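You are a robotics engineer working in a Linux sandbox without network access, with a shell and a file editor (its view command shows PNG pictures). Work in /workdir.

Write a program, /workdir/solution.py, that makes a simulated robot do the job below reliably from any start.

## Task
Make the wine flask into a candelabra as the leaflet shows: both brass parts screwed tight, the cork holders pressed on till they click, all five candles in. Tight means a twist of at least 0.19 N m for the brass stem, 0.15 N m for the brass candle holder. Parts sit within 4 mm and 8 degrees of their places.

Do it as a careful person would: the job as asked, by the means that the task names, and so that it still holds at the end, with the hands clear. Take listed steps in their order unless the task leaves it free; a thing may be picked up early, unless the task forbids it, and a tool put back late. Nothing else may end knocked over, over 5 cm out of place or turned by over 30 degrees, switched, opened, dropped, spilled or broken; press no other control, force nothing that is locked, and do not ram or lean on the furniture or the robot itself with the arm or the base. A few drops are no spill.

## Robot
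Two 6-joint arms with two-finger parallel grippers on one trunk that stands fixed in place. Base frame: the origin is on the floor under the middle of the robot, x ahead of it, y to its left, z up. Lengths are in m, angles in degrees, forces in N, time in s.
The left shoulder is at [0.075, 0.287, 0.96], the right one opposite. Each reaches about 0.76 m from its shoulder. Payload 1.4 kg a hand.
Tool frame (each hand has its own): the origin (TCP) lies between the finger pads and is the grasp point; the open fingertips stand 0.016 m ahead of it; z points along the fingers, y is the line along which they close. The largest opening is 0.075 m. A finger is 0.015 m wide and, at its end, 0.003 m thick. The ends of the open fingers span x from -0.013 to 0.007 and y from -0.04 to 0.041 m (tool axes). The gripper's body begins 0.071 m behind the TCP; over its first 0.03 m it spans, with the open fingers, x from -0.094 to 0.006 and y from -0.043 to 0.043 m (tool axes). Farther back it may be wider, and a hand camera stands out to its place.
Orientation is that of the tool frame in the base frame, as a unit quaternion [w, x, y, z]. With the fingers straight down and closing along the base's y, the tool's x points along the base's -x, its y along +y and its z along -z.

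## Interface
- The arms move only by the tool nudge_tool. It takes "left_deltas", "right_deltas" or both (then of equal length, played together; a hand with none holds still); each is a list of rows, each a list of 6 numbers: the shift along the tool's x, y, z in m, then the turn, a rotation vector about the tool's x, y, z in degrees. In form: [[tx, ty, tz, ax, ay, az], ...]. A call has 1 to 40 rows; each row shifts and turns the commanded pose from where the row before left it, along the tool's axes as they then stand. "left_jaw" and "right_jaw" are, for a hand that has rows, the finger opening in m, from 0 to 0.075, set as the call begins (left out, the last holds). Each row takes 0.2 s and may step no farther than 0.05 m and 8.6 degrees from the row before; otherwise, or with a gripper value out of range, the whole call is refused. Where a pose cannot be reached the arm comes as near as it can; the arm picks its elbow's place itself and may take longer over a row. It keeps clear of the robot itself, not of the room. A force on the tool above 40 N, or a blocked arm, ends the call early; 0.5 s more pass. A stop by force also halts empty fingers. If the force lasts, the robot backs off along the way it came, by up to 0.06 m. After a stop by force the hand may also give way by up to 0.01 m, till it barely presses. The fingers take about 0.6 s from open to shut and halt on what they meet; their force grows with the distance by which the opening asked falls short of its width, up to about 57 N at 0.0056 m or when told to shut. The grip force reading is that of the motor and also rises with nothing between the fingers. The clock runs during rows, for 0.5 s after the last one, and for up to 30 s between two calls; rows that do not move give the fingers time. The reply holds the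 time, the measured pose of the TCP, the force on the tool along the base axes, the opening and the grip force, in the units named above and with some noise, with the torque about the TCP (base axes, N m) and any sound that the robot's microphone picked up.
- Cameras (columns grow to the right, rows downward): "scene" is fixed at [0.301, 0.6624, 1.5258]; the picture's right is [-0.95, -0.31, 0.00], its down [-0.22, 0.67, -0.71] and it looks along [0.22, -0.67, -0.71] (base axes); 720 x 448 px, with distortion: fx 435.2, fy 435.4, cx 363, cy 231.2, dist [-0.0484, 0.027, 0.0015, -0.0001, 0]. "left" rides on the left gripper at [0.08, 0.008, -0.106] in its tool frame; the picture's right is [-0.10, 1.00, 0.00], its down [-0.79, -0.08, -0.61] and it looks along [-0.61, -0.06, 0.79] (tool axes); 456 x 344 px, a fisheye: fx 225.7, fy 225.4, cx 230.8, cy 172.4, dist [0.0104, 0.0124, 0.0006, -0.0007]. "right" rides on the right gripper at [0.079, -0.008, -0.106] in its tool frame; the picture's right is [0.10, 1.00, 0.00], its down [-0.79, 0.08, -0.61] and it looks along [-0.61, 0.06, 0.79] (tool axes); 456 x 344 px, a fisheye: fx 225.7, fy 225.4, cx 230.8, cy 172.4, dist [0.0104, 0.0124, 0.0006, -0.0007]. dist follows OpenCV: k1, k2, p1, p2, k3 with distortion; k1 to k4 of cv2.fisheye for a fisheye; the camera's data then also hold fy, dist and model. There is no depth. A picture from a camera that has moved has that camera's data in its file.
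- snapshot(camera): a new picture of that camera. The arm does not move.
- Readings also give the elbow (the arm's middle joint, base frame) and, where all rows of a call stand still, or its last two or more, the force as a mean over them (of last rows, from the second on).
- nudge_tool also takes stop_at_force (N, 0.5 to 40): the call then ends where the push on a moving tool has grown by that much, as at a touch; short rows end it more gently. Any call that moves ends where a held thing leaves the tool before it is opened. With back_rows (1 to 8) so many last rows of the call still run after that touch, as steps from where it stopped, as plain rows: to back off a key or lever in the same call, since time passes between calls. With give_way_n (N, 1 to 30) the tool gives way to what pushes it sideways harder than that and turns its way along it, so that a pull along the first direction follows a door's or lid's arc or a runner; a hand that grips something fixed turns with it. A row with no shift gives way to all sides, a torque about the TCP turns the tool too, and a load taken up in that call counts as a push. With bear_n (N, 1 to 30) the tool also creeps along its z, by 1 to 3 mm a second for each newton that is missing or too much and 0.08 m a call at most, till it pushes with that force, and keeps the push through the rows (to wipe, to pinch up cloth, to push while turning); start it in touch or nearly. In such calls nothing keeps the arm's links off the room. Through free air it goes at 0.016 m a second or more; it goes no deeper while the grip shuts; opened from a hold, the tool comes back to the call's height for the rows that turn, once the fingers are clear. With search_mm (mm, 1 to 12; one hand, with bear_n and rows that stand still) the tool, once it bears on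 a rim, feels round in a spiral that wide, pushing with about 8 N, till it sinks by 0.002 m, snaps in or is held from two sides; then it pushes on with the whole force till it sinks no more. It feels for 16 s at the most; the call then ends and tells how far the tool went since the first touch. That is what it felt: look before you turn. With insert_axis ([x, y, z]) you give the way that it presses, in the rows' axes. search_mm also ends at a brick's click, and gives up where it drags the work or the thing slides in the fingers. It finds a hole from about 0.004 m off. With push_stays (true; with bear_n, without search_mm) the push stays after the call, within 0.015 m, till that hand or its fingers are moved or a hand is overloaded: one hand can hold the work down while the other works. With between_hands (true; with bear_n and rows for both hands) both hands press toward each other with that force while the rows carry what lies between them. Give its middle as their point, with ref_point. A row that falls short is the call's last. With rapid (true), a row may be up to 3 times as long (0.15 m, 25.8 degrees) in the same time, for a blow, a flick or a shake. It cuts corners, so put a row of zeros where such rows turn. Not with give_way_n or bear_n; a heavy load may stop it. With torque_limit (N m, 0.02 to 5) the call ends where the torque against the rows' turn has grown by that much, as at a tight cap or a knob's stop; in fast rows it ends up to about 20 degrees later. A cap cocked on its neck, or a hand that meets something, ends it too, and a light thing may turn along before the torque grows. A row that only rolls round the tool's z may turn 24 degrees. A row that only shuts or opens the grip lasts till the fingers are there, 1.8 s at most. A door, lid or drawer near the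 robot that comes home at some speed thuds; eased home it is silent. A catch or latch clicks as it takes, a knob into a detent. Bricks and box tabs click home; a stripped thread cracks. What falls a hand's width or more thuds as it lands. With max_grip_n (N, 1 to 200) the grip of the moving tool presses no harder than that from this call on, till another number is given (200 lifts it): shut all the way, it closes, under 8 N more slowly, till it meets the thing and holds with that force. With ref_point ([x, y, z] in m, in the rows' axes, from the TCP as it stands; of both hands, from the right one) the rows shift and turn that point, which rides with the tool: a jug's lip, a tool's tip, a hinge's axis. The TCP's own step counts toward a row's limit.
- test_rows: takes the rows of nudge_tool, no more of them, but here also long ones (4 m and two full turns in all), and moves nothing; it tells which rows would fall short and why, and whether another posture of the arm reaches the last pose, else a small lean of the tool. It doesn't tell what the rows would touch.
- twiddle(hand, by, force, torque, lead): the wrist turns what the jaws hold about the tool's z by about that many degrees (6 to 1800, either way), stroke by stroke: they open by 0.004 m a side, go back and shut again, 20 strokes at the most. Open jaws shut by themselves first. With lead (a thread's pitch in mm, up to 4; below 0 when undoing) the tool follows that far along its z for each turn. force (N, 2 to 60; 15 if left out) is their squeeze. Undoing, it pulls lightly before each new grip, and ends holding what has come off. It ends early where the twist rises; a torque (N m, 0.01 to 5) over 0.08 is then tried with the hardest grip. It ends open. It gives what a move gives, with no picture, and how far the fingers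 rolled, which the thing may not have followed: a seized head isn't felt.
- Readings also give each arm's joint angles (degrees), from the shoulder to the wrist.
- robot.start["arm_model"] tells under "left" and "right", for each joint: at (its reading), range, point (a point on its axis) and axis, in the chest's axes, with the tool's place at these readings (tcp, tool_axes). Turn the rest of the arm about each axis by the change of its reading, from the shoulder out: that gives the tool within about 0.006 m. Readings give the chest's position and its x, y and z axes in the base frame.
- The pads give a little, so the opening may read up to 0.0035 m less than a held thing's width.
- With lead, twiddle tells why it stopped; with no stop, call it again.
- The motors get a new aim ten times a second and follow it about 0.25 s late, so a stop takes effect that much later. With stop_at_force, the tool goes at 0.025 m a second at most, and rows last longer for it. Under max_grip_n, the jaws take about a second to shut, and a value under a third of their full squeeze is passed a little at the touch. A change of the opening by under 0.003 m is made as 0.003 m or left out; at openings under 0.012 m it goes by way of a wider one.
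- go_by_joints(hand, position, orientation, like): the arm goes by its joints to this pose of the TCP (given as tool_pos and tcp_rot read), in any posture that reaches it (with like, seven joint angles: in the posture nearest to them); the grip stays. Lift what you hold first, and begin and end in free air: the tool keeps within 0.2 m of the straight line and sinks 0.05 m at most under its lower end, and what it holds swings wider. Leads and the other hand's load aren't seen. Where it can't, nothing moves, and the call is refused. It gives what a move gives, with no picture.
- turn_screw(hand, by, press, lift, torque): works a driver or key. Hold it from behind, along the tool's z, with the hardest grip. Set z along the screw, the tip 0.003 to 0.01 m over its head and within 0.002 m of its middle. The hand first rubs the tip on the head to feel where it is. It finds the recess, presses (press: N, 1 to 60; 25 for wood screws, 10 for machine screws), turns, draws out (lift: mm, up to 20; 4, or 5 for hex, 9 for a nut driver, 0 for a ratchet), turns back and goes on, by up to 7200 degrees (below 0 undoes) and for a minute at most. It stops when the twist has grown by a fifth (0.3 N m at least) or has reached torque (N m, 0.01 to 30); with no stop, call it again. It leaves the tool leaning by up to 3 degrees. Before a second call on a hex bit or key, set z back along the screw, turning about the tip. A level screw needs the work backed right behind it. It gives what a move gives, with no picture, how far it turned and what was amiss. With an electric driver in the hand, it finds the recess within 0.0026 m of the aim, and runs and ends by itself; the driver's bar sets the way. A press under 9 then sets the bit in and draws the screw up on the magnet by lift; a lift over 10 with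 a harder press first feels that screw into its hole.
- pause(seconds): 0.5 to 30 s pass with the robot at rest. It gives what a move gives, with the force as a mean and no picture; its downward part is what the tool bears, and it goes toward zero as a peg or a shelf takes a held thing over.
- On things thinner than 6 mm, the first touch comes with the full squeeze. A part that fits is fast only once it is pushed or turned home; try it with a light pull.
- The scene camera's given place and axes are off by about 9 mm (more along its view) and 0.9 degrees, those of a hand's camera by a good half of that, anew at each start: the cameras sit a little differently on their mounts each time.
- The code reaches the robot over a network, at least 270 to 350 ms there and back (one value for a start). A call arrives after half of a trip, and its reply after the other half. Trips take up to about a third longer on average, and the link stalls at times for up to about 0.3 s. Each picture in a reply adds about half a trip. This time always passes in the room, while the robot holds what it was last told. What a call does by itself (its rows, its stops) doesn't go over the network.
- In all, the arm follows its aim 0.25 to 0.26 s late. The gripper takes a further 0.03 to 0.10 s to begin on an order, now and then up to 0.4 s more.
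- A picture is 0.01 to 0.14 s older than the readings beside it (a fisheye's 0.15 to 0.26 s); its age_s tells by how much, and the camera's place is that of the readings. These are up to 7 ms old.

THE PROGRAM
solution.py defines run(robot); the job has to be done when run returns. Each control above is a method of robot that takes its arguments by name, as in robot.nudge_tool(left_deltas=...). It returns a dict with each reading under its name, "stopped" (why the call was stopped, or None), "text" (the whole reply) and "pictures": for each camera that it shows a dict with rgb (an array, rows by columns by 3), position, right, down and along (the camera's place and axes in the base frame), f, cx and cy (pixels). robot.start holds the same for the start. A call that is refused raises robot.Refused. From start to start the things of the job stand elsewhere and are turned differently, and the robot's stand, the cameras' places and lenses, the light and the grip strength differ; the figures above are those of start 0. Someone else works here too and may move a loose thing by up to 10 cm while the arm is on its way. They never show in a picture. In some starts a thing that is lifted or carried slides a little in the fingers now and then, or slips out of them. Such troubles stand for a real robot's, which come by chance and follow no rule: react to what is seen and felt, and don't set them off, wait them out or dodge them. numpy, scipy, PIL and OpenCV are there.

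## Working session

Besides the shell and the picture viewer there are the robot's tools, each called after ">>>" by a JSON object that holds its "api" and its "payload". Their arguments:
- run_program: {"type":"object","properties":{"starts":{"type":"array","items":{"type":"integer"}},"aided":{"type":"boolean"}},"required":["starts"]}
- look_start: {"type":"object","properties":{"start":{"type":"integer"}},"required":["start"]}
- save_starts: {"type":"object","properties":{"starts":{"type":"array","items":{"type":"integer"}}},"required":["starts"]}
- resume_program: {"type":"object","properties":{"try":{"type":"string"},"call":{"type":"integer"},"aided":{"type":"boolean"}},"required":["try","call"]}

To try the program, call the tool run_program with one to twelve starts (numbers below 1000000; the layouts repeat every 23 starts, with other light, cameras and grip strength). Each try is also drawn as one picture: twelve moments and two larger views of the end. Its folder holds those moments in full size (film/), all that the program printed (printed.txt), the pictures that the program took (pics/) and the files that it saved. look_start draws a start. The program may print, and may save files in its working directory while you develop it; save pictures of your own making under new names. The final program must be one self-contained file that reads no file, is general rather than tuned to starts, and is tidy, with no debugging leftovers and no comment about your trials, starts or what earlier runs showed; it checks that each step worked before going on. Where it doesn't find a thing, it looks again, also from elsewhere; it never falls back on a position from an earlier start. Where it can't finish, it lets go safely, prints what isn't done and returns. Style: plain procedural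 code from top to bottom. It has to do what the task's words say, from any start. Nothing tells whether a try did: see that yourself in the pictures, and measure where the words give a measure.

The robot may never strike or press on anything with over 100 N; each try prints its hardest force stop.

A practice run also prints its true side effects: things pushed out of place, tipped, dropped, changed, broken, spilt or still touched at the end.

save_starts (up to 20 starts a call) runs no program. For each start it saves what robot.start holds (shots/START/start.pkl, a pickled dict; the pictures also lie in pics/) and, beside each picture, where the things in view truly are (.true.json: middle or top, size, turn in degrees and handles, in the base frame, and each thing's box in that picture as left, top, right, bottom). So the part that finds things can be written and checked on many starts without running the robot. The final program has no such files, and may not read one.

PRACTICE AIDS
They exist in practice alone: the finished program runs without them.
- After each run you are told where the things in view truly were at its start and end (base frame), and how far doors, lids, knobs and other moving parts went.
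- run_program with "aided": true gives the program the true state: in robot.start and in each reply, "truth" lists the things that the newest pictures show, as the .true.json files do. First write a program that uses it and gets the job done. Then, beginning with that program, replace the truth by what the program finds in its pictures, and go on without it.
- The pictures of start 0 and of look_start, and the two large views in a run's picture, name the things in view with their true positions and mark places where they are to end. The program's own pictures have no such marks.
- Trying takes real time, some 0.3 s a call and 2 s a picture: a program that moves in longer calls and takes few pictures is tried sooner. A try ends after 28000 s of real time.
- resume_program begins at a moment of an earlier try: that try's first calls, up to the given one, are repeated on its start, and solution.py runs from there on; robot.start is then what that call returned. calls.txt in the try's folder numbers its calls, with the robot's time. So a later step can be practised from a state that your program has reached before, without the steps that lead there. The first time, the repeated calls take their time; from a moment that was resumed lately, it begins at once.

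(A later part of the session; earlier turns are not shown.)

```bash
cd /workdir && cat src/e_vision.py src/f_survey.py
```

```text
# ---------------------------------------------------------------- matching shapes to pictures

def develop(hand, raw):
    """Prepares a hand camera's picture: its edges by direction, its colours and its rays."""
    rgb = np.asarray(raw['rgb'], np.float32)
    picture = dict(hand=hand, camera=ARM[hand]['camera'], focal=np.array([raw['f'], raw['fy']]),
                   centre=np.array([raw['cx'], raw['cy']]), bend=np.r_[1, raw['dist']][::-1])
    tone = cv2.GaussianBlur(130 * (rgb / 130) ** 1.9, (0, 0), 0.6) + 25
    tone = picture['tone'] = 2.5 * tone - 1.5 * tone.mean(2, keepdims=True)
    light = 32 * cv2.blur(tone, (5, 5)).mean(2, keepdims=True)
    dx, dy = (cv2.Scharr(tone, -1, *order) / light for order in ((1, 0), (0, 1)))
    across = np.array([((c * dx + s * dy) ** 2).sum(2) for c, s, _ in level(np.arange(8) * 22.5).astype(np.float32)])
    picture['edges'] = across / (across + 3 * np.roll(across, 4, 0) + 0.05 ** 2)
    pixels = np.stack(np.meshgrid(np.arange(rgb.shape[1]), np.arange(rgb.shape[0])), -1)
    flat = (pixels - picture['centre']) / picture['focal']
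    angles = np.linspace(0, 1.5, 200)
    angle = np.interp(norm(flat), angles * np.polyval(picture['bend'], angles ** 2), angles)[..., None]
    picture['rays'] = np.concatenate([unit(flat) * np.sin(angle), np.cos(angle)], -1)
    picture['framed'] = framed(picture, pixels)
    smooth = cv2.GaussianBlur(rgb, (0, 0), 0.8) + 1
    hsv = cv2.cvtColor(smooth, cv2.COLOR_RGB2HSV)
    green = cv2.inRange(hsv, (130, 0.15, 50), (175, 0.35, 256)) > 0
    if green.sum() > 2000:
        ARM[hand]['white'] = np.median(smooth[green], 0) / [0.78, 1, 0.89]
    hsv = cv2.cvtColor(smooth / np.float32(ARM[hand].get('white', 140)), cv2.COLOR_RGB2HSV)
    hsv[..., 0] = wrap(hsv[..., 0] - 120) + 120
    picture['hsv'] = hsv
    return picture


def coloured(picture, colour):
    return cv2.inRange(picture['hsv'], *np.array(colour, float)) > 0


def framed(picture, pixels):
    size = picture['tone'].shape[1::-1]
    return ((pixels > 2) & (pixels < np.subtract(size, 3))).all(-1) & (norm(pixels - picture['centre']) < 245)


def project(picture, eye, points):
    v = (points - eye[0]) @ eye[1]
    angle = np.arctan2(norm(v[..., :2]), v[..., 2])[..., None]
    return picture['centre'] + picture['focal'] * unit(v[..., :2]) * angle * np.polyval(picture['bend'], angle ** 2)


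def behind(form, p, R, eye, points):
    """Which points are hidden from the eye by a shape at this pose."""
    start, ray = (eye - p) @ R, (points - eye) @ R
    share = np.clip(ray @ (form['middle'] - start) / norm(ray) ** 2, 0, 1)
    near = norm(start + share[:, None] * ray - form['middle']) < norm(form['size']) / 2
    if near.any():
        rate = form['planes'][..., :3] @ ray[near].T + 1e-9
        cut = -(form['planes'] @ np.r_[start, 1])[..., None] / rate
        through = np.where(rate > 0, cut, 1).min(1).clip(0, 1) - np.where(rate < 0, cut, 0).max(1).clip(0, 1)
        near[near] = form['sign'] @ through.clip(0) * norm(ray[near]) > 0.7
    return near


def blockers(hand, *but):
    """All that can be in the way of a hand's camera; the other hand's fingers are taken a little stouter."""
    things = others(*but) + [part for part in (ARM[hand]['fingers'], ARM[hand]['palm']) if part not in but]
    solids = [(thing['form'], *pose(thing)) for thing in things]
    return solids + [(form, *tool(OTHER[hand])) for form in (PALM, fingers(round(ARM[OTHER[hand]]['opening']), 2))]


def in_sight(picture, eye, points, solids):
    clear = framed(picture, project(picture, eye, points))
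    for solid in solids:
        clear[clear] = ~behind(*solid, eye[0], points[clear])
    return clear


def outline(form, p, R, eye):
    """Points and directions of the edges and silhouettes that a shape shows to the eye."""
    local = (eye - p) @ R
    stride = max(1, round(norm(local - form['middle']) / 100 / STEP))
    x, r, z, slope = form['sides'][::stride].T
    cosine = (r + slope * (local[2] - z)) / np.hypot(local[0] - x, local[1])
    rows = [form['edges'][::stride]]
    for side in (-1, 1):
        out = level(np.degrees(np.arctan2(local[1], local[0] - x) + side * np.arccos(cosine.clip(-1, 1))))
        rows.append(np.c_[r[:, None] * out + np.c_[x, 0 * x, z], slope[:, None] * out + UP][abs(cosine) < 1])
    rows = np.concatenate(rows)
    rows = rows[~behind(form, np.zeros(3), np.eye(3), local, rows[:, :3])]
    return p + rows[:, :3] @ R.T, rows[:, 3:] @ R.T


def nearest_edges(picture, pixels, normals, reach):
    """How far along each normal the picture has an edge, and how clear that edge is."""
    steps = np.arange(-reach - 1, reach + 1.1, 0.5)
    sideways = np.array([-1, 0, 1])[:, None, None, None] * (normals[:, None, ::-1] * [1, -1])
    places = (pixels[:, None] + steps[:, None] * normals[:, None] + sideways).astype(np.float32)
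    profile = np.mean([cv2.remap(picture['tone'], at, None, cv2.INTER_CUBIC, borderMode=cv2.BORDER_REPLICATE)
                       for at in places], 0)
    slope = norm(profile[:, 2:] - profile[:, :-2]) / profile.mean((1, 2))[:, None]
    before, here, after = slope[:, :-2], slope[:, 1:-1], slope[:, 2:]
    peak = here * ((here >= before) & (here > after))
    offset = steps[2:-2] + 0.25 * (after - before) / np.maximum(2 * here - before - after, 1e-6) * (peak > 0)
    best = np.arange(len(pixels)), (np.sqrt(peak) * np.exp(-(offset / reach) ** 2)).argmax(1)
    return offset[best], peak[best] ** 2 / (peak[best] ** 2 + 0.04 ** 2)


def leverage(normals):
    """Weights by which the few points at the ends of a long outline count as much as its sides."""
    weights = (normals @ np.linalg.inv(normals.T @ normals / len(normals) + 0.05 * np.eye(2)) * normals).sum(1)
    return weights / weights.sum()


def vote(picture, form, pixels, normals, core, motion):
    """The mix of these motions at which the outline meets most edges and the core most of its colour."""
    mean = motion.mean(0)
    by_shift = mean @ np.linalg.inv(mean.T @ mean + 0.1 * np.eye(2))
    warp = np.matvec((np.eye(len(mean)) - by_shift @ mean.T) @ (motion - mean), normals)
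    _, sizes, modes = np.linalg.svd(warp / np.sqrt(len(warp)), full_matrices=False)
    reach = np.minimum(3 * norm(mean.T) + 1, 45).astype(int)
    shifts = np.mgrid[-reach[0]:reach[0] + 1, -reach[1]:reach[1] + 1].reshape(2, -1).T
    last = np.subtract(picture['tone'].shape[1::-1], 1)
    base = -0.008 * norm(shifts @ by_shift.T) ** 2
    if len(core):
        x, y = (core.round().astype(int) + shifts[:, None]).clip(0, last).T
        base += 0.5 * coloured(picture, form['colour'])[y, x].mean(0)
    some = slice(None, None, len(pixels) // 200 + 1)
    way = (heading(normals[some]) / 22.5).round().astype(int)[:, None] % 8
    steps, results = min(int(1.3 * sizes[0]), 6), []
    for amount in np.arange(-steps, steps + 1) * 2.5 / max(steps, 2):
        x, y = ((pixels + amount * modes[0] @ motion)[some].round().astype(int) + shifts[:, None]).clip(0, last).T
        votes = leverage(normals[some]) @ picture['edges'][way, y, x] + base - 0.008 * amount ** 2
        results.append((votes.max(), amount, by_shift @ shifts[votes.argmax()] + amount * modes[0]))
    return max(results)[2]


def fitting_error(form, R, ray, focal):
    """What blur, shadows and gleams may add to a fit's shift, turn and stoutness."""
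    grain = norm(ray) / focal
    shift = (0.15 * grain) ** 2 * np.eye(3) + np.outer(ray, ray) * (0.4 * grain / form['size'].max()) ** 2
    turned = (55 * grain) ** 2 / (norm(form['size']) ** 2 - form['size'] ** 2)
    return block_diag(shift, R * turned @ R.T, 0.25 ** 2)


def match(picture, form, p, R, spread, solids, focus=None):
    """Fits a shape to the picture, from a pose that may be off by spread (shift and turn at its focus)."""
    eye = pose(picture['camera'])
    pivot = form['middle'] if focus is None else (focus - p) @ R
    centre = p + R @ pivot
    error = fitting_error(form, R, centre - eye[0], picture['focal'][0])
    spread = np.pad(spread, (0, 1)) + error
    change = np.zeros(7)
    for reach in (0, 4, 3, 2, 1.5, 1.5):
        axes = turn(change[3:6]) @ R
        origin = centre + change[:3] - axes @ pivot
        points, directions = outline(form, origin, axes, eye[0])
        clear = in_sight(picture, eye, points, solids)
        shown = clear.mean()
        if focus is not None:
            clear &= norm(points - focus) < 60
        if clear.sum() < 10:
            return dict(score=0, colour=0, shown=0, surprise=0, merit=0)
        points, directions = points[clear], directions[clear]
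        pixels = project(picture, eye, points)
        by_shift = (project(picture, eye, points[:, None] + 0.1 * np.eye(3)) - pixels[:, None]) / 0.1
        by_turn = np.radians(np.cross((points - centre - change[:3])[..., None], by_shift, axis=1))
        motion = np.concatenate([by_shift, by_turn], 1)
        normals = unit(np.vecmat(directions, by_shift))[:, ::-1] * [1, -1]
        core = origin + form['core'] @ axes.T
        core = project(picture, eye, core[in_sight(picture, eye, core, solids)])
        if not reach:
            unit_changes = np.linalg.cholesky(spread[:6, :6])
            change[:6] = unit_changes @ vote(picture, form, pixels, normals, core, unit_changes.T @ motion)
            continue
        outward = np.sign(((pixels - project(picture, eye, centre + change[:3])) * normals).sum(1))
        J = np.c_[np.matvec(motion, normals), outward]
        pixels = pixels + change[6].clip(-1, 1) * outward[:, None] * normals
        offset, clarity = nearest_edges(picture, pixels, normals, reach)
        weights = clarity / (1 + (offset / (0.4 * reach)) ** 2) / (0.6 ** 2 + len(J) / 400)
        weight, pull = J.T * weights @ J, J.T * weights @ (offset + J @ change)
        change = spread @ np.linalg.solve(np.eye(7) + weight @ spread, pull)
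    x, y = pixels.round().astype(int).T
    aligned = picture['edges'][(heading(normals) / 22.5).round().astype(int) % 8, y, x]
    x, y = core.round().astype(int).T
    score = leverage(normals) @ (np.sqrt(clarity * aligned) * np.exp(-offset ** 2))
    surprise = change @ np.linalg.solve(spread, change)
    return dict(p=origin, R=axes, weight=weight, pull=pull, error=error, pixels=pixels, shown=shown, change=change,
                score=score, surprise=surprise, merit=score - 0.004 * surprise, tints=picture['hsv'][y, x],
                colour=coloured(picture, form['colour'])[y, x].mean() if len(core) else 1)


def track(picture, thing, focus=None, least=0.5, upset=None, of=None):
    """Looks for a thing where it is expected and learns from a good fit. If it fits poorly there,
    it may have been upset by that much, itself or with the thing that it is part of."""
    centre = middle(thing) if focus is None else focus
    J = sensitivity(thing, centre) - sensitivity(picture['camera'], centre)
    spread, solids = J @ JOB['spread'] @ J.T, blockers(picture['hand'], thing)
    fit = dict(match(picture, thing['form'], *pose(thing), spread, solids, focus), upset=False)
    if upset is not None and fit['merit'] < (0.72 if focus is None else least):
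        own = J[:, (of or thing)['at']]
        other = match(picture, thing['form'], *pose(thing), spread + own * np.square(upset) @ own.T, solids, focus)
        if other['merit'] > fit['merit'] + 0.08:
            fit = dict(other, upset=True)
    fit['good'] = fit['score'] > least + 0.05 * fit['upset'] and fit['surprise'] < 30
    fit['good'] &= thing['parent'] is not None or focus is not None or (fit['colour'] > 0.3 and fit['shown'] > 0.4)
    if fit['good']:
        if fit['upset']:
            loosen(of or thing, upset)
        doubt = max(1, 9 - 10 * fit['score']) * max(1, fit['surprise'] / 6)
        learn(np.pad(J, ((0, 1), (0, 0))), fit['weight'] / doubt, fit['pull'] / doubt, fit['error'] * doubt)
    note(picture, thing, fit)
    return fit


def photograph(hand):
    allow_for_play()
    return develop(hand, JOB['robot'].snapshot(camera=hand)['pictures'][hand])


# ---------------------------------------------------------------- finding the things on the table

KIT = dict(flask=1, rack=1, pan=1, bead=1, stem=1, pale=1, dark=1, dish=5, holder=1, cork=4, red=4, white=1)
NAMES = dict(flask='flask', rack='candle rack', pan='copper pan', bead='bead', stem='brass stem', pale='pale arm',
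             dark='dark arm', dish='drip dish', holder='brass holder', cork='cork holder', red='red candle',
             white='white candle')
TWINS = {('cork', 'holder'): ([0.01, 1, 0], 1.03), ('dark', 'pale'): ([0, 0, 1], 0.66)}
TABLE_GREEN = (125, 0.14, 0.4), (178, 0.36, 9)
TABLE_LILAC = (235, 0.14, 0.4), (285, 0.4, 9)
PAPER = (-60, 0, 0.4), (300, 0.13, 9)
ON_ITS_ROD = spin(1, 104)                   # the stem when it lies on its cap's edge and the end of its rod
CELL = 5
GRID = np.stack(np.mgrid[100:950:CELL, -660:650:CELL, TABLE:TABLE + 1], -1)[:, :, 0]


def ground(picture, height=0.0):
    """Where each pixel's ray comes down to this height over the table."""
    eye, axes = pose(picture['camera'])
    rays = picture['rays'] @ axes.T
    return eye + rays * (TABLE + height - eye[2]) / np.minimum(rays[..., 2:], -0.01)


def bare(picture):
    return (coloured(picture, TABLE_GREEN) | coloured(picture, TABLE_LILAC)) & picture['framed']


def on_grid(layer, points):
    cells = ((points - GRID[0, 0])[..., :2] / CELL + 0.5).clip(0, np.subtract(layer.shape, 1)).astype(int)
    return layer[cells[..., 0], cells[..., 1]]


def depth_in(region):
    return CELL * cv2.distanceTransform(np.uint8(region), cv2.DIST_L2, 5).clip(0, 200)


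def chart(picture):
    """Maps the table: how far each cell is from its edge, from anything on it and from the leaflet."""
    eye = pose(picture['camera'])
    layers = np.uint8(np.dstack([bare(picture), coloured(picture, PAPER)]))
    layers = cv2.remap(layers, project(picture, eye, GRID).astype(np.float32), None, cv2.INTER_NEAREST)
    layers *= norm(GRID - eye[0])[..., None] < 2 * (eye[0][2] - TABLE)
    JOB['bare'] = JOB.get('bare', False) | (cv2.morphologyEx(layers[..., 0], cv2.MORPH_OPEN, np.ones((4, 4))) > 0)
    paper = cv2.morphologyEx(layers[..., 1], cv2.MORPH_CLOSE, np.ones((3, 3)))
    JOB['paper'] = JOB.get('paper', False) | (cv2.morphologyEx(paper, cv2.MORPH_OPEN, np.ones((4, 4))) > 0)
    table = np.zeros_like(paper)
    wide = np.argwhere(cv2.morphologyEx(np.uint8(JOB['bare']), cv2.MORPH_OPEN, np.ones((15, 15))))
    if len(wide):
        cv2.fillConvexPoly(table, cv2.convexHull(np.int32(wide[:, ::-1])), 1)
    _, labels, stats, _ = cv2.connectedComponentsWithStats(np.uint8(JOB['paper'] & ~JOB['bare']))
    leaflet = (labels > 0) & (stats[labels, cv2.CC_STAT_AREA] > 400) & (GRID[..., 0] > 450)
    clutter = cv2.morphologyEx(table * ~JOB['bare'] * (abs(GRID[..., 1] + 100) > 450), cv2.MORPH_OPEN, np.ones((12, 12)))
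    JOB.update(inside=depth_in(np.pad(table[1:-1, 1:-1], 1)), free=depth_in(JOB['bare']),
               leaflet=depth_in(~leaflet), clutter=depth_in(clutter == 0))


def unexplained(picture):
    """The pixels that look at the table and show no known thing."""
    points = ground(picture)[::2, ::2]
    clear = on_grid(JOB['inside'], points) > 10
    clear[clear] = in_sight(picture, pose(picture['camera']), points[clear], blockers(picture['hand']))
    return cv2.erode(cv2.resize(np.uint8(clear), picture['tone'].shape[1::-1]), np.ones((3, 3))) > 0


def settle(kind, centre, R):
    """The nearest pose in which a part with its middle over this point rests on the table."""
    form = SHAPES[kind]
    if abs(R[2, 2]) > 0.7:
        R = turn_onto(R[:, 2], np.sign(R[2, 2]) * UP) @ R
    elif kind in WOODEN:
        R = turn_onto(R[:, 1], np.sign(R[2, 1]) * UP) @ R
    else:
        R = spin(2, heading(R[:, 2])) @ (ON_ITS_ROD if kind == 'stem' and R[2, 2] < -0.12 else spin(1, 90))
    centres, halves, radii = np.split(form['bounds'], [3, 6], 1)
    lowest = (centres @ R[2] - halves @ abs(R[2]) - radii[:, 0] * norm(R[2, :2])).min()
    return np.r_[(centre - R @ form['middle'])[:2], TABLE - lowest], R


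def resting(kind, points, fallen):
    """The poses in which a part may rest so as to cover these points."""
    form = SHAPES[kind]
    lengthwise = heading(np.linalg.eigh(np.cov(points[:, :2].T))[1][:, 1])
    ways = [spin(2, lengthwise)]
    if kind in CANDLES:
        ways += list(spin(2, lengthwise + np.array([0, 180])) @ spin(1, 90))
    elif kind == 'stem' or (fallen and kind in ('bead', 'holder', 'cork')):
        for lying in [spin(1, 90)] + [ON_ITS_ROD] * (kind == 'stem'):
            ways += list(spin(2, np.arange(0, 360, 20)) @ lying)
    elif fallen and kind in WOODEN:
        ways += list(ways[0] @ spin(0, [-90, 90]))
    if fallen and kind in ('pan', 'dish', 'holder', 'cork', 'dark', 'pale'):
        ways.append(ways[0] @ spin(0, 180))
    return [settle(kind, points.mean(0) + R @ (form['middle'] - form['core'].mean(0)), R) for R in ways]


def candidates(picture, kind, clear):
    """Fits of one kind of part to the patches of its colour that the table surrounds."""
    form, solids, eye = SHAPES[kind], blockers(picture['hand']), pose(picture['camera'])[0]
    alike = coloured(picture, form['colour'])
    patches = cv2.morphologyEx(np.uint8(alike & clear), cv2.MORPH_OPEN, np.ones((2, 2)))
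    count, labels = cv2.connectedComponents(cv2.morphologyEx(patches, cv2.MORPH_CLOSE, np.ones((4, 4))))
    places = ground(picture, 125 if kind == 'flask' else 0.6 * form['size'].min())
    spread = np.diag((ON_TABLE * (12 + form['size'].max() / 25)) ** 2 + np.array([0, 0, 8, 2, 2, 0]) ** 2)
    for label in range(1, count):
        points = places[labels == label]
        extent = norm(np.ptp(points, axis=0)) / form['size'].max()
        if len(points) < 25 or not 0.4 < extent < 3.5 or norm(points.mean(0) - eye) > min(560, 3 * (eye[2] - TABLE)):
            continue
        fits = [match(picture, form, p, R, spread, solids) for p, R in resting(kind, points, kind in JOB['fallen'])]
        fit = dict(max(fits, key=lambda fit: (fit['score'] + 0.2 * fit['colour']) * (fit['shown'] > 0.7)), kind=kind)
        note(picture, None, fit)
        if fit['shown'] > 0.7 and fit['score'] > 0.58 and fit['colour'] > 0.5:
            hull = cv2.fillConvexPoly(np.zeros_like(patches), cv2.convexHull(np.int32(fit['pixels'])), 1)
            ring = cv2.dilate(hull, np.ones((13, 13))) > cv2.dilate(hull, np.ones((7, 7)))
            if bare(picture)[ring].mean() > 0.35 + (alike & ~hull.astype(bool))[ring].mean():
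                yield fit


def confirm(thing, fit):
    """Keeps count of how well a thing was seen, and tells parts of one shape apart by their tint."""
    thing['belief'] = min(thing['belief'] + fit['score'], 2 + fit['score'])
    for kinds, (weights, limit) in TWINS.items():
        if thing['kind'] in kinds and len(fit['tints']) > 30:
            thing['tints'].append(np.median(fit['tints'] @ weights))
            thing['kind'] = kinds[int(np.mean(thing['tints']) > limit)]
            thing['form'] = SHAPES[thing['kind']]


def discover(picture):
    """Adds the parts that the picture shows and that aren't known yet: first those that hide others."""
    eye = pose(picture['camera'])[0]
    small = ['stem', 'pan', 'bead', 'holder', 'cork', 'dish', *JOB['fallen'] & {'red', 'white'}]
    for kinds in (['flask'], ['rack', 'pale', 'dark'], small):
        clear = unexplained(picture)
        fits = [fit for kind in kinds for fit in candidates(picture, kind, clear)]
        for fit in sorted(fits, key=lambda fit: 0.01 * fit['surprise'] - fit['score'] - 0.3 * fit['colour']):
            kind, form = fit['kind'], SHAPES[fit['kind']]
            ray = fit['p'] + fit['R'] @ form['middle'] - eye
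            p, R = settle(kind, eye, fit['R'])
            p[:2] += ray[:2] * (p + R @ form['middle'] - eye)[2] / ray[2]
            if clearance(p + form['core'] @ R.T, THINGS).min() < 1:
                continue
            thing = add(kind, None, p, R, ON_TABLE * 5)
            J = sensitivity(picture['camera'], p) * (ON_TABLE > 0.1)[:, None]
            J[:, thing['at']] += np.eye(6)
            JOB['spread'][thing['at']] = J @ JOB['spread']
            JOB['spread'][:, thing['at']] = JOB['spread'] @ J.T
            for x in SLOTS if kind == 'rack' else ():
                add('red', thing, [x, 0, 5], np.eye(3), [0.5, 0.5, 0.3, 1, 1, 0])
            fit = track(picture, thing)
            if fit['good']:
                confirm(thing, fit)
            else:
                forget(thing)


def find_again(picture, thing):
    """Looks all over the picture for the flask or the rack, which take their parts along when they are moved."""
    riders = [other for other in THINGS if rides_on(other, thing)]
    THINGS[:] = others(*riders)
    fits = list(candidates(picture, thing['kind'], unexplained(picture)))
    THINGS.extend(riders)
    for fit in fits:
        if 8 < norm(fit['p'] - thing['p']) < 130:
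            turned = wrap(heading(fit['R'][:, 0]) - heading(thing['R'][:, 0]), 180) * (thing['kind'] == 'rack')
            place(thing, None, np.r_[fit['p'][:2], TABLE], spin(2, turned) @ thing['R'], 8 * ON_TABLE)
            say('FOUND AGAIN', thing['kind'], thing['p'])
            track(picture, thing)


def take_bearings(picture, *but):
    """Tracks what rests on the table, which tells where the camera truly is. Returns the things with their fits."""
    eye = pose(picture['camera'])[0]
    near = [thing for kind in KIT for thing in every(kind)
            if thing['parent'] is None and thing not in but and norm(thing['p'] - eye) < 560]
    return [(thing, track(picture, thing, least=0.55)) for thing in near]


def study(picture):
    """Takes in all that a picture of the table shows."""
    hand = picture['hand']
    if not ARM[hand]['held']:
        track(picture, ARM[hand]['fingers'], least=0.45)
    for thing, fit in take_bearings(picture):
        if fit['good']:
            confirm(thing, fit)
        elif fit['shown'] > 0.5 and thing['kind'] in ('flask', 'rack') and mounted('flask'):
            find_again(picture, thing)
        elif fit['shown'] > 0.8 and fit['score'] < 0.45:
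            thing['belief'] -= 1.2 - fit['colour']
            if thing['belief'] < 0:
                forget(thing)
    chart(picture)
    discover(picture)
    for rack in every('rack'):
        candles = [thing for thing in THINGS if thing['parent'] is rack]
        if len(candles) == len(SLOTS):
            tell_white(picture, candles)
    eye = pose(picture['camera'])
    seen = norm(GRID - eye[0]) < min(520, 2.5 * (eye[0][2] - TABLE))
    seen[seen] = in_sight(picture, eye, GRID[seen], blockers(hand))
    JOB['unseen'] *= np.where(depth_in(seen) > 20, 0.2, 1)


def tell_white(picture, candles):
    """The white candle is the one that has shown the least red."""
    eye, red = pose(picture['camera']), coloured(picture, SHAPES['red']['colour'])
    for candle in candles:
        points = np.linspace(spot(candle, 25 * UP), spot(candle, 70 * UP), 10)
        points = points[in_sight(picture, eye, points, blockers(picture['hand'], candle))]
        x, y = project(picture, eye, points).round().astype(int).T
        candle['tints'] += list(red[y, x] - 0.5)
    white = min(candles, key=lambda candle: sum(candle['tints']))
    for candle in candles:
        candle['kind'] = 'white' if candle is white else 'red'
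        candle['form'] = SHAPES[candle['kind']]
```

```bash
cd /workdir && cat src/g_plan.py
```

```text
# ---------------------------------------------------------------- planning ways, views and grasps

CAMERA_TILT = 37.7
LIFT = 50
PLATFORM = np.array([[0, 0, 830], [190, 410, 45]])      # the robot's own stand: middle and half size
LINKS = np.array([(0, 70), (0.33, 55), (0.66, 55), (1, 75), (1.25, 80),     # balls from shoulder (0) to wrist (3)
                  (1.5, 62), (1.7, 54), (1.85, 48), (2, 48), (2.5, 52), (3, 56)])
SWEEP = np.array([7, 7, 6, 4, 3, 2])        # about how far the hand goes for a degree of each joint
HOLDS = {                                   # width, heights at which to pinch, squeeze and weight in N
    'flask': (30, [168], 200, 15), 'stem': (36, [11], 200, 1), 'pan': (58, [9.5], 40, 0.5),
    'dark': (18, [9.5], 200, 0.3), 'pale': (18, [9.5], 200, 0.3), 'bead': (26, [13], 40, 0.1),
    'dish': (44, [9], 40, 0.2), 'holder': (27.6, [17], 200, 1), 'cork': (24, [17], 200, 0),
    'red': (13, [30, 45, 60], 30, 0.1), 'white': (13, [30, 45, 60], 30, 0.1)}


@cache
def hand_balls(opening):
    """Balls (x, y, z, radius) that fill a hand with its camera, in tool axes."""
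    sections = np.array(FINGER + ((16, -2, 2, 0, 1),))
    filling = [(x, y, -80, 22) for x in (-86, -61, -36, -11) for y in (-32, 0, 32)]
    filling += [(x, side * (opening / 2 + 17), z, 14) for x, z in ((-90, -66), (-90, -80), (-68, -66), (0, -66))
                for side in (-1, 1)]
    filling += [(-44, 0, -125, 40), (10, 0, -122, 18), (35, 0, -122, 18), (60, 0, -120, 18),
                (88, -9, -117, 18), (88, 9, -117, 18)]
    for z in (15, 11, 3, -6, -16, -28, -41, -54):
        back, front, inner, outer = (np.interp(z, sections[:, 0], column) for column in sections.T[1:])
        r = (outer - inner) / 2
        filling += [(x, side * (opening / 2 + inner + r), z, r)
                    for x in np.linspace(back + r, front - r, 2 + (z < 0)) for side in (-1, 1)]
    return np.array(filling)


def balls(hand, q, opening, held=None):
    """The centres and radii of balls that fill an arm and what it holds."""
    local = hand_balls(round(opening))
    if held:
        local = np.r_[local, np.pad(held['p'] + held['form']['skin'] @ held['R'].T, ((0, 0), (0, 1)))]
    p, R = true_pose(hand, q, ARM[hand]['errors'])
    links = (1 - abs(LINKS[:, :1] - np.arange(4))).clip(0) @ np.stack(chain(hand, q)[0][:4], -2)
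    return np.concatenate([links, p[..., None, :] + local[:, :3] @ R.mT], -2), np.r_[LINKS[:, 1], local[:, 3]]


def room(points, things, hand=None):
    """About how far points are from these things, from this hand's arm and from all that stands around."""
    height = points[..., 2] - TABLE
    limits = [clearance(points, things), height, 870 - points[..., 0],
              norm((abs(points - PLATFORM[0]) - PLATFORM[1]).clip(0))]
    if JOB.get('surveyed') and every('flask'):
        limits += [np.maximum(on_grid(JOB['leaflet'], points - height[..., None] * [0.3, 0, 0]), height - 330),
                   np.maximum(on_grid(JOB['clutter'], points), height - 100)]
    else:
        limits.append(np.maximum(230 - points[..., 0], height - 215))
    if hand:
        centres, radii = balls(hand, joints(hand), ARM[hand]['opening'], ARM[hand]['held'])
        limits.append((cdist(points.reshape(-1, 3), centres) - radii - 26).min(1).reshape(height.shape))
    return np.min(limits, 0)


def gaps(hand, q, opening, things=None):
    """How far an arm keeps from these things; with none given, with its load and from all else."""
    held = ARM[hand]['held'] if things is None else None
    centres, radii = balls(hand, q, opening, held)
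    centres, radii = centres[:, 5:], radii[5:]
    free = room(centres, others(held), OTHER[hand]) if things is None else room(centres, things)
    free = np.minimum(free, norm((centres - SHOULDER[hand])[..., :2]) - 70 + 200 * (radii > 46)) - radii
    if held:
        return np.minimum(free.min(1), 8 + 0.4 * on_grid(JOB['inside'], forward(hand, q)[0]))
    return free.min(1)


def spare(hand, q, opening, ends, wanted):
    """By how much the gaps are wider than needed; near the ends of a way, less is needed."""
    gap = gaps(hand, np.r_[ends, q], opening)
    return gap[2:] - np.minimum(wanted, (gap[:2] - 3 + wanted / 100 * cdist(q * SWEEP, ends * SWEEP)).min(1))


def waypoints(hand, ends):
    """Random joint angles above and behind both ends of a way, and in the free air between."""
    p, R = forward(hand, ends)
    offsets = DICE.normal(size=(30, 2, 3)) * 0.3 + DICE.random((30, 2, 1)) * UP - DICE.random((30, 2, 1)) * R[..., 2]
    near = inverse(hand, p + unit(offsets) * np.geomspace(25, 330, 30)[:, None, None], R)
    swing, reach, height, pitch = DICE.uniform([-60, 220, -110, 0], [60, 450, 140, 60], (40, 4)).T
    far = inverse(hand, SHOULDER[hand] + reach[:, None] * level(swing) + np.outer(height, UP), attitude(swing, pitch))
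    return np.concatenate([q[margin > 3] for q, margin in (near, far)])


def route(hand, goal, opening):
    """A clear way through joint space, or None. Only the legs of the shortest way so far are tested."""
    ends = np.array([joints(hand), goal])
    for wanted in (22, 22, 14, 7):
        nodes = np.r_[waypoints(hand, ends), ARM[hand].get('trail', ends)[1:-1]]
        nodes = np.r_[ends, nodes[spare(hand, nodes, opening, ends, wanted) > 0]]
        legs = (nodes - nodes[:, None]) * SWEEP
        costs, tested = norm(legs) + 60, np.zeros(legs.shape[:2], bool)
        for _ in range(100):
            onward, path = dijkstra(costs, indices=1, return_predecessors=True)[1], [0]
            if onward[0] < 0:
                break
            while path[-1] != 1:
                path.append(onward[path[-1]])
            untested = [leg for leg in zip(path, path[1:]) if not tested[leg]]
            if not untested:
                return nodes[path]
            a, b = untested[0]
            tested[a, b] = tested[b, a] = True
            q = np.linspace(nodes[a], nodes[b], int(norm(legs[a, b]) / 12) + 5)
            margins = spare(hand, q, opening, ends, wanted)
            if margins.min() < 0:
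                snag = ((q[margins.argmin()] - nodes) * SWEEP)[:, None]
                share = (np.vecdot(snag, legs) / (norm(legs) ** 2 + 1)).clip(0, 1)
                costs[(norm(share[..., None] * legs - snag) < 45) & ~tested] *= 1.3
                costs[a, b] = costs[b, a] = np.inf
    return None


def travel(hand, p, R, jaw=None):
    """Takes the tool to a pose by a clear way, easing into and out of each leg."""
    goal, margin = aim(hand, p, R)
    path = route(hand, goal, ARM[hand]['opening']) if margin > 0 else None
    if path is None:
        raise RuntimeError('no clear way for the %s arm' % hand)
    ARM[hand]['trail'], rows = path, []
    for a, b in zip(path, path[1:]):
        count = int(max(norm((b - a) * SWEEP) / 36, norm(b - a) / 6)) + 3
        rows += list(a + np.outer(0.5 - 0.5 * np.cos(np.linspace(0, np.pi, count)[1:]), b - a))
    follow(hand, rows, still=3)
    if jaw is not None and abs(jaw - ARM[hand]['opening']) > 3:
        grip(hand, jaw)


def park(hand):
    p = np.array([250, -400 * SIDE[hand], 1030])
    if norm(tool(hand)[0] - p) > 30:
        travel(hand, p, attitude(0, 20))


def viewpoint(hand, target, slopes, across=np.zeros(3), sink=0):
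    """The cost and the pose of the best view of a point: near, clear, not through the fingers, across a direction,
    and with room for the other hand to sink that far."""
    distance, swing, slope, aside, above = DICE.uniform([170, -80, slopes[0], -25, 12],
                                                        [360, 80, slopes[1], 25, 28], (900, 5)).T
    swing += heading(target - SHOULDER[hand])
    sight = attitude(swing, 90 - slope)[..., 2]
    R = attitude(swing + aside, 90 - slope - CAMERA_TILT + above)
    p = target - distance[:, None] * sight - R @ ARM[hand]['camera']['p']
    q, margin = aim(hand, p, R)
    cost = np.where(margin > 4, distance / 80 + 3 * (sight @ across) ** 2 + (aside / 50) ** 2, np.inf)
    ok = np.isfinite(cost)
    gap = np.min([gaps(hand, aim(hand, p[ok] + rise * UP, R[ok])[0], ARM[hand]['opening']) for rise in {0, sink}], 0)
    view = room(target - sight[ok, None] * np.arange(45, 170, 12)[:, None], THINGS, OTHER[hand]).min(1)
    cost[ok] += np.where(gap > 18, 20 / gap.clip(1), np.inf) + 12 / (view.clip(0) + 3)
    return cost.min(), hand, p[cost.argmin()], R[cost.argmin()]


def wide(kind):
    """How far the fingers open around a part."""
    return min(OPEN, HOLDS[kind][0] + (14 if kind in CANDLES else 24))


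@cache
def grasps(kind):
    """Tool poses in a part's axes, by grasp and by the part's symmetry, and how poor each grasp is.
    From a poorness of 4 on, a grasp only serves to shift the part."""
    wooden, heights = kind in WOODEN, HOLDS[kind][1]
    ways = [(-27 * wooden, height, 0, pitch, 0, min(2, ((pitch - 37) / 20) ** 2) + 1.5 * (pitch < 0))
            for height in heights for pitch in range(-110, 146, 5)]
    if wooden:
        ways += [(-PEG, 23, yaw, pitch, 0, 8) for yaw in range(0, 360, 15) for pitch in (0, 15, 30, 45, 55)]
    elif kind == 'stem':
        ways += [(-12, 11, 0, 90, roll, 6) for roll in (-90, 90)]
    elif kind != 'flask':
        ways += [(0, 1.35 * heights[0], 0, pitch, 0, 4) for pitch in range(44, 62, 2)]
    x, height, yaw, pitch, roll, poor = np.array(ways).T
    symmetries = spin(2, np.arange(0, 360, 180 if wooden else 10))
    R = symmetries @ attitude(yaw, pitch, roll)[:, None]
    return np.matvec(symmetries, np.c_[x, 0 * x, height][:, None]) - R @ PINCH, R, poor[:, None]


def efforts(hand, kind, p, R, rise, things):
    """How awkward it is to come down to each tool pose from this far above; infinite where it can't be done."""
    cost = np.where(abs(R[..., 2, 1]) < 0.4, (R[..., 2, 1] / 0.15) ** 2, np.inf)
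    for height, opening in ((4, wide(kind)), (rise, wide(kind)), (rise / 3, HOLDS[kind][0])):
        ok = np.isfinite(cost)
        q, margin = aim(hand, p[ok] + height * UP, R[ok])
        gap = np.zeros(len(q))
        gap[margin > 4] = gaps(hand, q[margin > 4], opening, things)
        strain = 5 / margin.clip(1) + ((q[:, 4] - 90) / 90) ** 2 + (q[:, 5] / 120) ** 2 + (q[:, 0] / 70) ** 2
        strain += (q[:, 0] - 48).clip(0) ** 2 / 30 + (50 - q[:, 2]).clip(0) ** 2 / 80
        cost[ok] += np.where(gap > 4, strain + 6 / gap.clip(1), np.inf)
    return cost


def options(kind, p, R, rise, things):
    """The efforts of holding a part at this pose, by hand, grasp and symmetry."""
    points, axes, _ = grasps(kind)
    return np.array([efforts(hand, kind, p + points @ R.T, R @ axes, rise, things) for hand in HANDS])


def picks(thing, ghosts=()):
    return options(thing['kind'], *pose(thing), LIFT, others(thing) + list(ghosts)) + grasps(thing['kind'])[2]


def best_grasp(kind, here, there):
    """The cost, the hand and the grasp that suit two sets of options best. After setbacks, chance has a say."""
    total = here + there.min(2, keepdims=True)
    total += JOB['setbacks'] * (0.3 * DICE.random(total.shape) + DICE.uniform(-0.7, 0.7, (2, 1, 1)))
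    hand, *index = np.unravel_index(total.argmin(), total.shape)
    return total.min(), HANDS[hand], [part[tuple(index)] for part in grasps(kind)[:2]]


def holding(thing, p, R):
    """The tool pose that brings a held thing to this pose."""
    R = R @ thing['R'].T
    return p - R @ thing['p'], R


def turns_of(thing, p, R, rise):
    """The turns that leave a held part looking as at this pose, after their efforts."""
    turns = R @ spin(2, np.arange(0, 360, 180 if thing['kind'] in WOODEN else 5))
    return efforts(thing['parent'], thing['kind'], *holding(thing, p + 3 * UP, turns), rise, others(thing)), turns


def handiest(thing, p, R, rise):
    cost, turns = turns_of(thing, p, R, rise)
    if np.isinf(cost.min()):
        raise RuntimeError('the %s does not lie in the fingers as it should' % NAMES[thing['kind']])
    return turns[cost.argmin()]


def free_places(thing, ghosts, count):
    """Random poses in which a part would rest on the bare table with room around it:
    upright or as it lay before, and on its side if it lay upside down."""
    before = thing['lay'] if thing['parent'] in HANDS else pose(thing)[1]
    ways = [np.eye(3), ON_ITS_ROD if thing['kind'] == 'stem' else before] + [spin(0, 90)] * (before[2, 2] < -0.7).item()
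    found = []
    for cell in DICE.permutation(GRID[(JOB['free'] > 20) & (GRID[..., 0] < 600) & (abs(GRID[..., 1] + 50) < 480)])[:1500]:
        p, R = settle(thing['kind'], cell, spin(2, DICE.uniform(0, 360)) @ ways[len(found) % len(ways)])
        skin = p + thing['form']['skin'] @ R.T
        if (on_grid(JOB['free'], skin).min() > 8 and on_grid(JOB['inside'], skin).min() > 35
                and clearance(skin, others(thing) + ghosts).min() > 24):
            found.append((p, R))
            if len(found) == count:
                break
    return found
```

```bash
cd /workdir && cat src/h_task.py
```

```text
# ---------------------------------------------------------------- looking round

SURVEY = (300, 120, 0, 3, 75), (370, 240, -25, 12, 0), (300, 400, 0, 0, 75), (370, 300, 45, 20, 40), (430, 120, 10, 27, 0)


def survey():
    """Each hand looks over its half of the table, at several openings so that it gets to know its fingers."""
    JOB['surveyed'] = False
    for hand in HANDS:
        p, R = tool(hand)
        if p[2] < 990:
            glide(hand, np.r_[p[:2], 1000], R, step=30)
    for hand in sorted(HANDS, key=lambda hand: SIDE[hand] * tool(hand)[0][1]):
        park(hand)
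    for hand in HANDS:
        for x, y, yaw, pitch, opening in SURVEY:
            travel(hand, np.array([x, -SIDE[hand] * y, 1005]), attitude(-SIDE[hand] * yaw, pitch), opening)
            study(photograph(hand))
        park(hand)
    JOB['surveyed'] = True


def look_at(target):
    """Studies a spot of the table from above, with whichever hand sees it better."""
    cost, hand, p, R = min(viewpoint(hand, target + 15 * UP, (45, 85)) for hand in HANDS)
    if cost < np.inf:
        travel(hand, p, R)
        study(photograph(hand))
        park(hand)


def search(kinds, views):
    """Looks into the least seen corners till all things of these kinds are known."""
    for _ in range(views):
        for kind, count in KIT.items():
            ranked = sorted(every(kind), key=lambda thing: -thing['belief'] - 9 * thing['mounted'])
            for thing in ranked[count:]:
                say('surplus', kind, middle(thing))
                forget(thing)
                JOB['unseen'] += norm(GRID - middle(thing)) < 60
        if all(len(every(kind)) == KIT[kind] for kind in kinds):
            return
        wanted = (JOB['inside'] > 15) & (JOB['leaflet'] > 10) & (JOB['clutter'] > 10) & (clearance(GRID, THINGS) > 12)
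        wanted = wanted * (GRID[..., 0] < 790) * (abs(GRID[..., 1] + 40) < 560) * JOB['unseen'] * (1.1 - JOB['bare'])
        target = GRID.reshape(-1, 3)[(cv2.GaussianBlur(wanted, (0, 0), 8) * (wanted > 0)).argmax()]
        say('search', [k for k in kinds if len(every(k)) != KIT[k]], target)
        JOB['unseen'] *= np.where(norm(GRID - target) < 70, 0.4, 1)
        look_at(target)


def mislay(thing):
    """Gives up what was known of a thing, so that it is searched for anew, first of all nearby."""
    JOB['unseen'] = 0.03 + np.exp(-(norm((GRID - middle(thing))[..., :2]) / 150) ** 2)
    forget(thing)


def lose(thing, why):
    """Breaks off a step for a thing that is missing. A candle gets a second chance, as its rack may have moved."""
    thing['belief'] -= 1
    if thing['parent'] not in every('rack') or thing['belief'] < -2:
        mislay(thing)
    raise RuntimeError('the %s %s' % (NAMES[thing['kind']], why))


# ---------------------------------------------------------------- picking up and putting down

IN_FINGERS = np.array([1.5, 0.4, 1.5, 2, 3, 2])     # how a thing may lie off in the fingers


def fetch(thing, hand, grasp):
    """Picks a thing up, looking at it again and again on the way down."""
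    width, _, squeeze, weight = HOLDS[thing['kind']]
    if any(arm['held'] for arm in ARM.values()):
        raise RuntimeError('a hand is not free')
    keep()
    say('fetch', thing['kind'], hand, middle(thing).round(), 'pitch', between(pose(thing)[1] @ grasp[1][:, 2], -UP).round())
    park(OTHER[hand])
    grip(hand, wide(thing['kind']))
    travel(hand, spot(thing, grasp[0]) + LIFT * UP, pose(thing)[1] @ grasp[1])
    heights = [LIFT, 20, 0.3]
    while heights:
        picture, expected = photograph(hand), middle(thing)
        track(picture, ARM[hand]['fingers'], least=0.45)
        take_bearings(picture, thing)
        if not track(picture, thing, least=0.42, upset=8 * ON_TABLE)['good'] and heights[0] > 10:
            lose(thing, 'is not where it was')
        p, R = spot(thing, grasp[0]), pose(thing)[1] @ grasp[1]
        say('  at', heights[0], (tool(hand)[0] - p).round(1), 'moved', (middle(thing) - expected).round(1))
        if norm(middle(thing) - expected) < 5:
            heights.pop(0)
        if heights:
            glide(hand, p + heights[0] * UP, R, step=6, still=1)
    centre_on(hand, p + R @ PINCH, 1.2)
    grip(hand, 0, squeeze)
    say('  got', ARM[hand]['opening'], (tool(hand)[0] - p).round(1))
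    if not dict(dark=3, pale=3, stem=17).get(thing['kind'], width - 6) < ARM[hand]['opening'] < width + 5:
        let_go(hand, thing, LIFT)
        lose(thing, 'was not caught')
    thing['lay'] = pose(thing)[1]
    hang(thing, hand, IN_FINGERS)
    thing['p'][1] -= (thing['p'] + thing['R'] @ (grasp[0] + grasp[1] @ PINCH))[1]
    ARM[hand].update(held=thing, load=weight * UP)
    p, R = tool(hand)
    glide(hand, p + (20 if thing['kind'] == 'flask' else LIFT) * UP, R, still=3)
    check_hold(photograph(hand), thing)


def check_hold(picture, thing):
    """Makes sure that a thing is still in the fingers, and sees how it lies there."""
    hand = thing['parent']
    if ARM[hand]['opening'] < 2:
        ARM[hand].update(held=None, load=0 * UP)
        JOB['fallen'].add(thing['kind'])
        lose(thing, 'slipped out of the fingers')
    loosen(thing, 0.1 * IN_FINGERS)
    fit = track(picture, thing, least=0.4, upset=3 * IN_FINGERS)
    say('  hold', picture['hand'][0], '%.2f %.0f' % (fit['score'], fit['surprise']), fit['upset'], thing['p'].round(1), thing['R'][:, 2].round(2))
    return fit['good']


def let_go(hand, thing, rise):
    """Takes the strain off the arm, opens the fingers and lifts them away."""
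    ARM[hand].update(held=None, load=0 * UP)
    relax(hand)
    p, R = tool(hand)
    grip(hand, wide(thing['kind']))
    glide(hand, p + rise * UP, R, still=3)


def put_down(thing, p, R):
    """Stands a held thing on the table."""
    hand = thing['parent']
    R = handiest(thing, p, R, LIFT)
    say('put', thing['kind'], p.round())
    if thing['kind'] == 'flask':
        glide(hand, *holding(thing, p + 20 * UP, R), still=3)
    else:
        travel(hand, *holding(thing, p + LIFT * UP, R))
    for height in (8, 0):
        picture = photograph(hand)
        take_bearings(picture)
        check_hold(picture, thing)
        glide(hand, *holding(thing, p + height * UP, R), step=8 if height else 3, touching=not height)
    while ARM[hand]['load'][2] > 2:
        ARM[hand]['load'] -= 5 * UP
        glide(hand, *holding(thing, p, R), touching=True)
    place(thing, None, *settle(thing['kind'], middle(thing), pose(thing)[1]), 3 * ON_TABLE)
    let_go(hand, thing, LIFT)
    picture = photograph(hand)
    take_bearings(picture, thing)
    chart(picture)
    if not track(picture, thing, least=0.42, upset=8 * ON_TABLE)['good']:
        JOB['fallen'].add(thing['kind'])
        lose(thing, 'is not where it was put')


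def shift(thing, goal, ghosts):
    """Moves a part to a free place, if it can to one from which it can be taken to its goal."""
    kind, here, plans = thing['kind'], picks(thing), []
    for p, R in free_places(thing, ghosts, 40):
        there = options(kind, p, R, LIFT, others(thing) + ghosts)
        cost, hand, grasp = best_grasp(kind, here, there)
        onward = min(best_grasp(kind, there + grasps(kind)[2], goal)[0], 40 - np.isfinite(there).any(2).sum() / 10)
        plans.append((cost + 2 * onward + norm(p - middle(thing)) / 300, len(plans), hand, grasp, p, R))
        if len(plans) > 11 and min(plans)[0] < 25:
            break
    if not plans or np.isinf(min(plans)[0]):
        raise RuntimeError('the %s cannot be got at' % NAMES[kind])
    _, _, hand, grasp, p, R = min(plans)
    say('shift', kind, min(plans)[0], len(plans))
    fetch(thing, hand, grasp)
    put_down(thing, p, R)


# ---------------------------------------------------------------- bringing the flask within reach of both hands

# The room that the candelabra will take, with the narrow strip between it and the robot.
CROWN = shape(drum(108, 212, 262) + drum(29, 180, 290) + loft(*[(z, -250, 0, -100, 100) for z in (0, 20)]))


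def ghost(form, p):
    return dict(form=form, parent=None, p=p, R=np.eye(3))


def loose_parts():
    return [thing for thing in THINGS if thing['parent'] is None and thing['kind'] not in ('flask', 'rack')]


def in_the_way(flask, site):
    way = np.linspace(flask['p'], site, 12)
    return [thing for thing in loose_parts() + every('rack')
            if clearance(way[1:], [thing]).min() < min(76, clearance(way[:1], [thing])[0])]


def choose_site(flask):
    """A place before the robot that takes the least clearing."""
    stuck = [thing for thing in loose_parts() if np.isinf(picks(thing).min())] + every('rack')
    sites = []
    for site in np.stack(np.mgrid[370:451:10, -60:41:10, TABLE:TABLE + 1], -1).reshape(-1, 3):
        near = [thing for thing in loose_parts() + every('rack') if clearance(site[None], [thing])[0] < 90]
        cost = sum(50 if thing in stuck else 0.5 for thing in in_the_way(flask, site) + near)
        cost += norm((site[:2] - [400, -10]) / [22, 30]) ** 2 + max(0, 68 - on_grid(JOB['inside'], site))
        sites.append((cost, *site))
    return np.array(min(sites)[1:])


def make_room(flask, site):
    """Moves the parts that lie in the flask's way, and those that the candelabra will bar the way to."""
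    ghosts = [ghost(CROWN, site)] + [ghost(flask['form'], p) for p in np.linspace(flask['p'], site, 5)]
    for thing in sorted(loose_parts(), key=lambda thing: picks(thing).min()):
        if thing in in_the_way(flask, site) or picks(thing, ghosts).min() > picks(thing).min() + 2.5:
            shift(thing, np.zeros((1, 1, 1)), ghosts)


def set_flask():
    if not every('flask'):
        survey()
    if not every('flask'):
        raise RuntimeError('the flask was not found')
    search(KIT, 4)
    flask = every('flask')[0]
    site = choose_site(flask)
    say('site', site, 'from', flask['p'].round())
    if norm(site - flask['p']) > 20:
        make_room(flask, site)
        pitch = between(grasps('flask')[1][..., 2], -UP)
        there = options('flask', site, flask['R'], LIFT, others(flask)) + ((pitch - 20) / 8) ** 2
        cost, hand, grasp = best_grasp('flask', picks(flask), there)
        if np.isinf(cost) or in_the_way(flask, site):
            raise RuntimeError('the flask cannot be moved')
        fetch(flask, hand, grasp)
        put_down(flask, site, np.eye(3))
    flask['mounted'] = True


def lay_out():
    search(KIT, 8)
    for flask in every('flask'):
        make_room(flask, flask['p'])
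```

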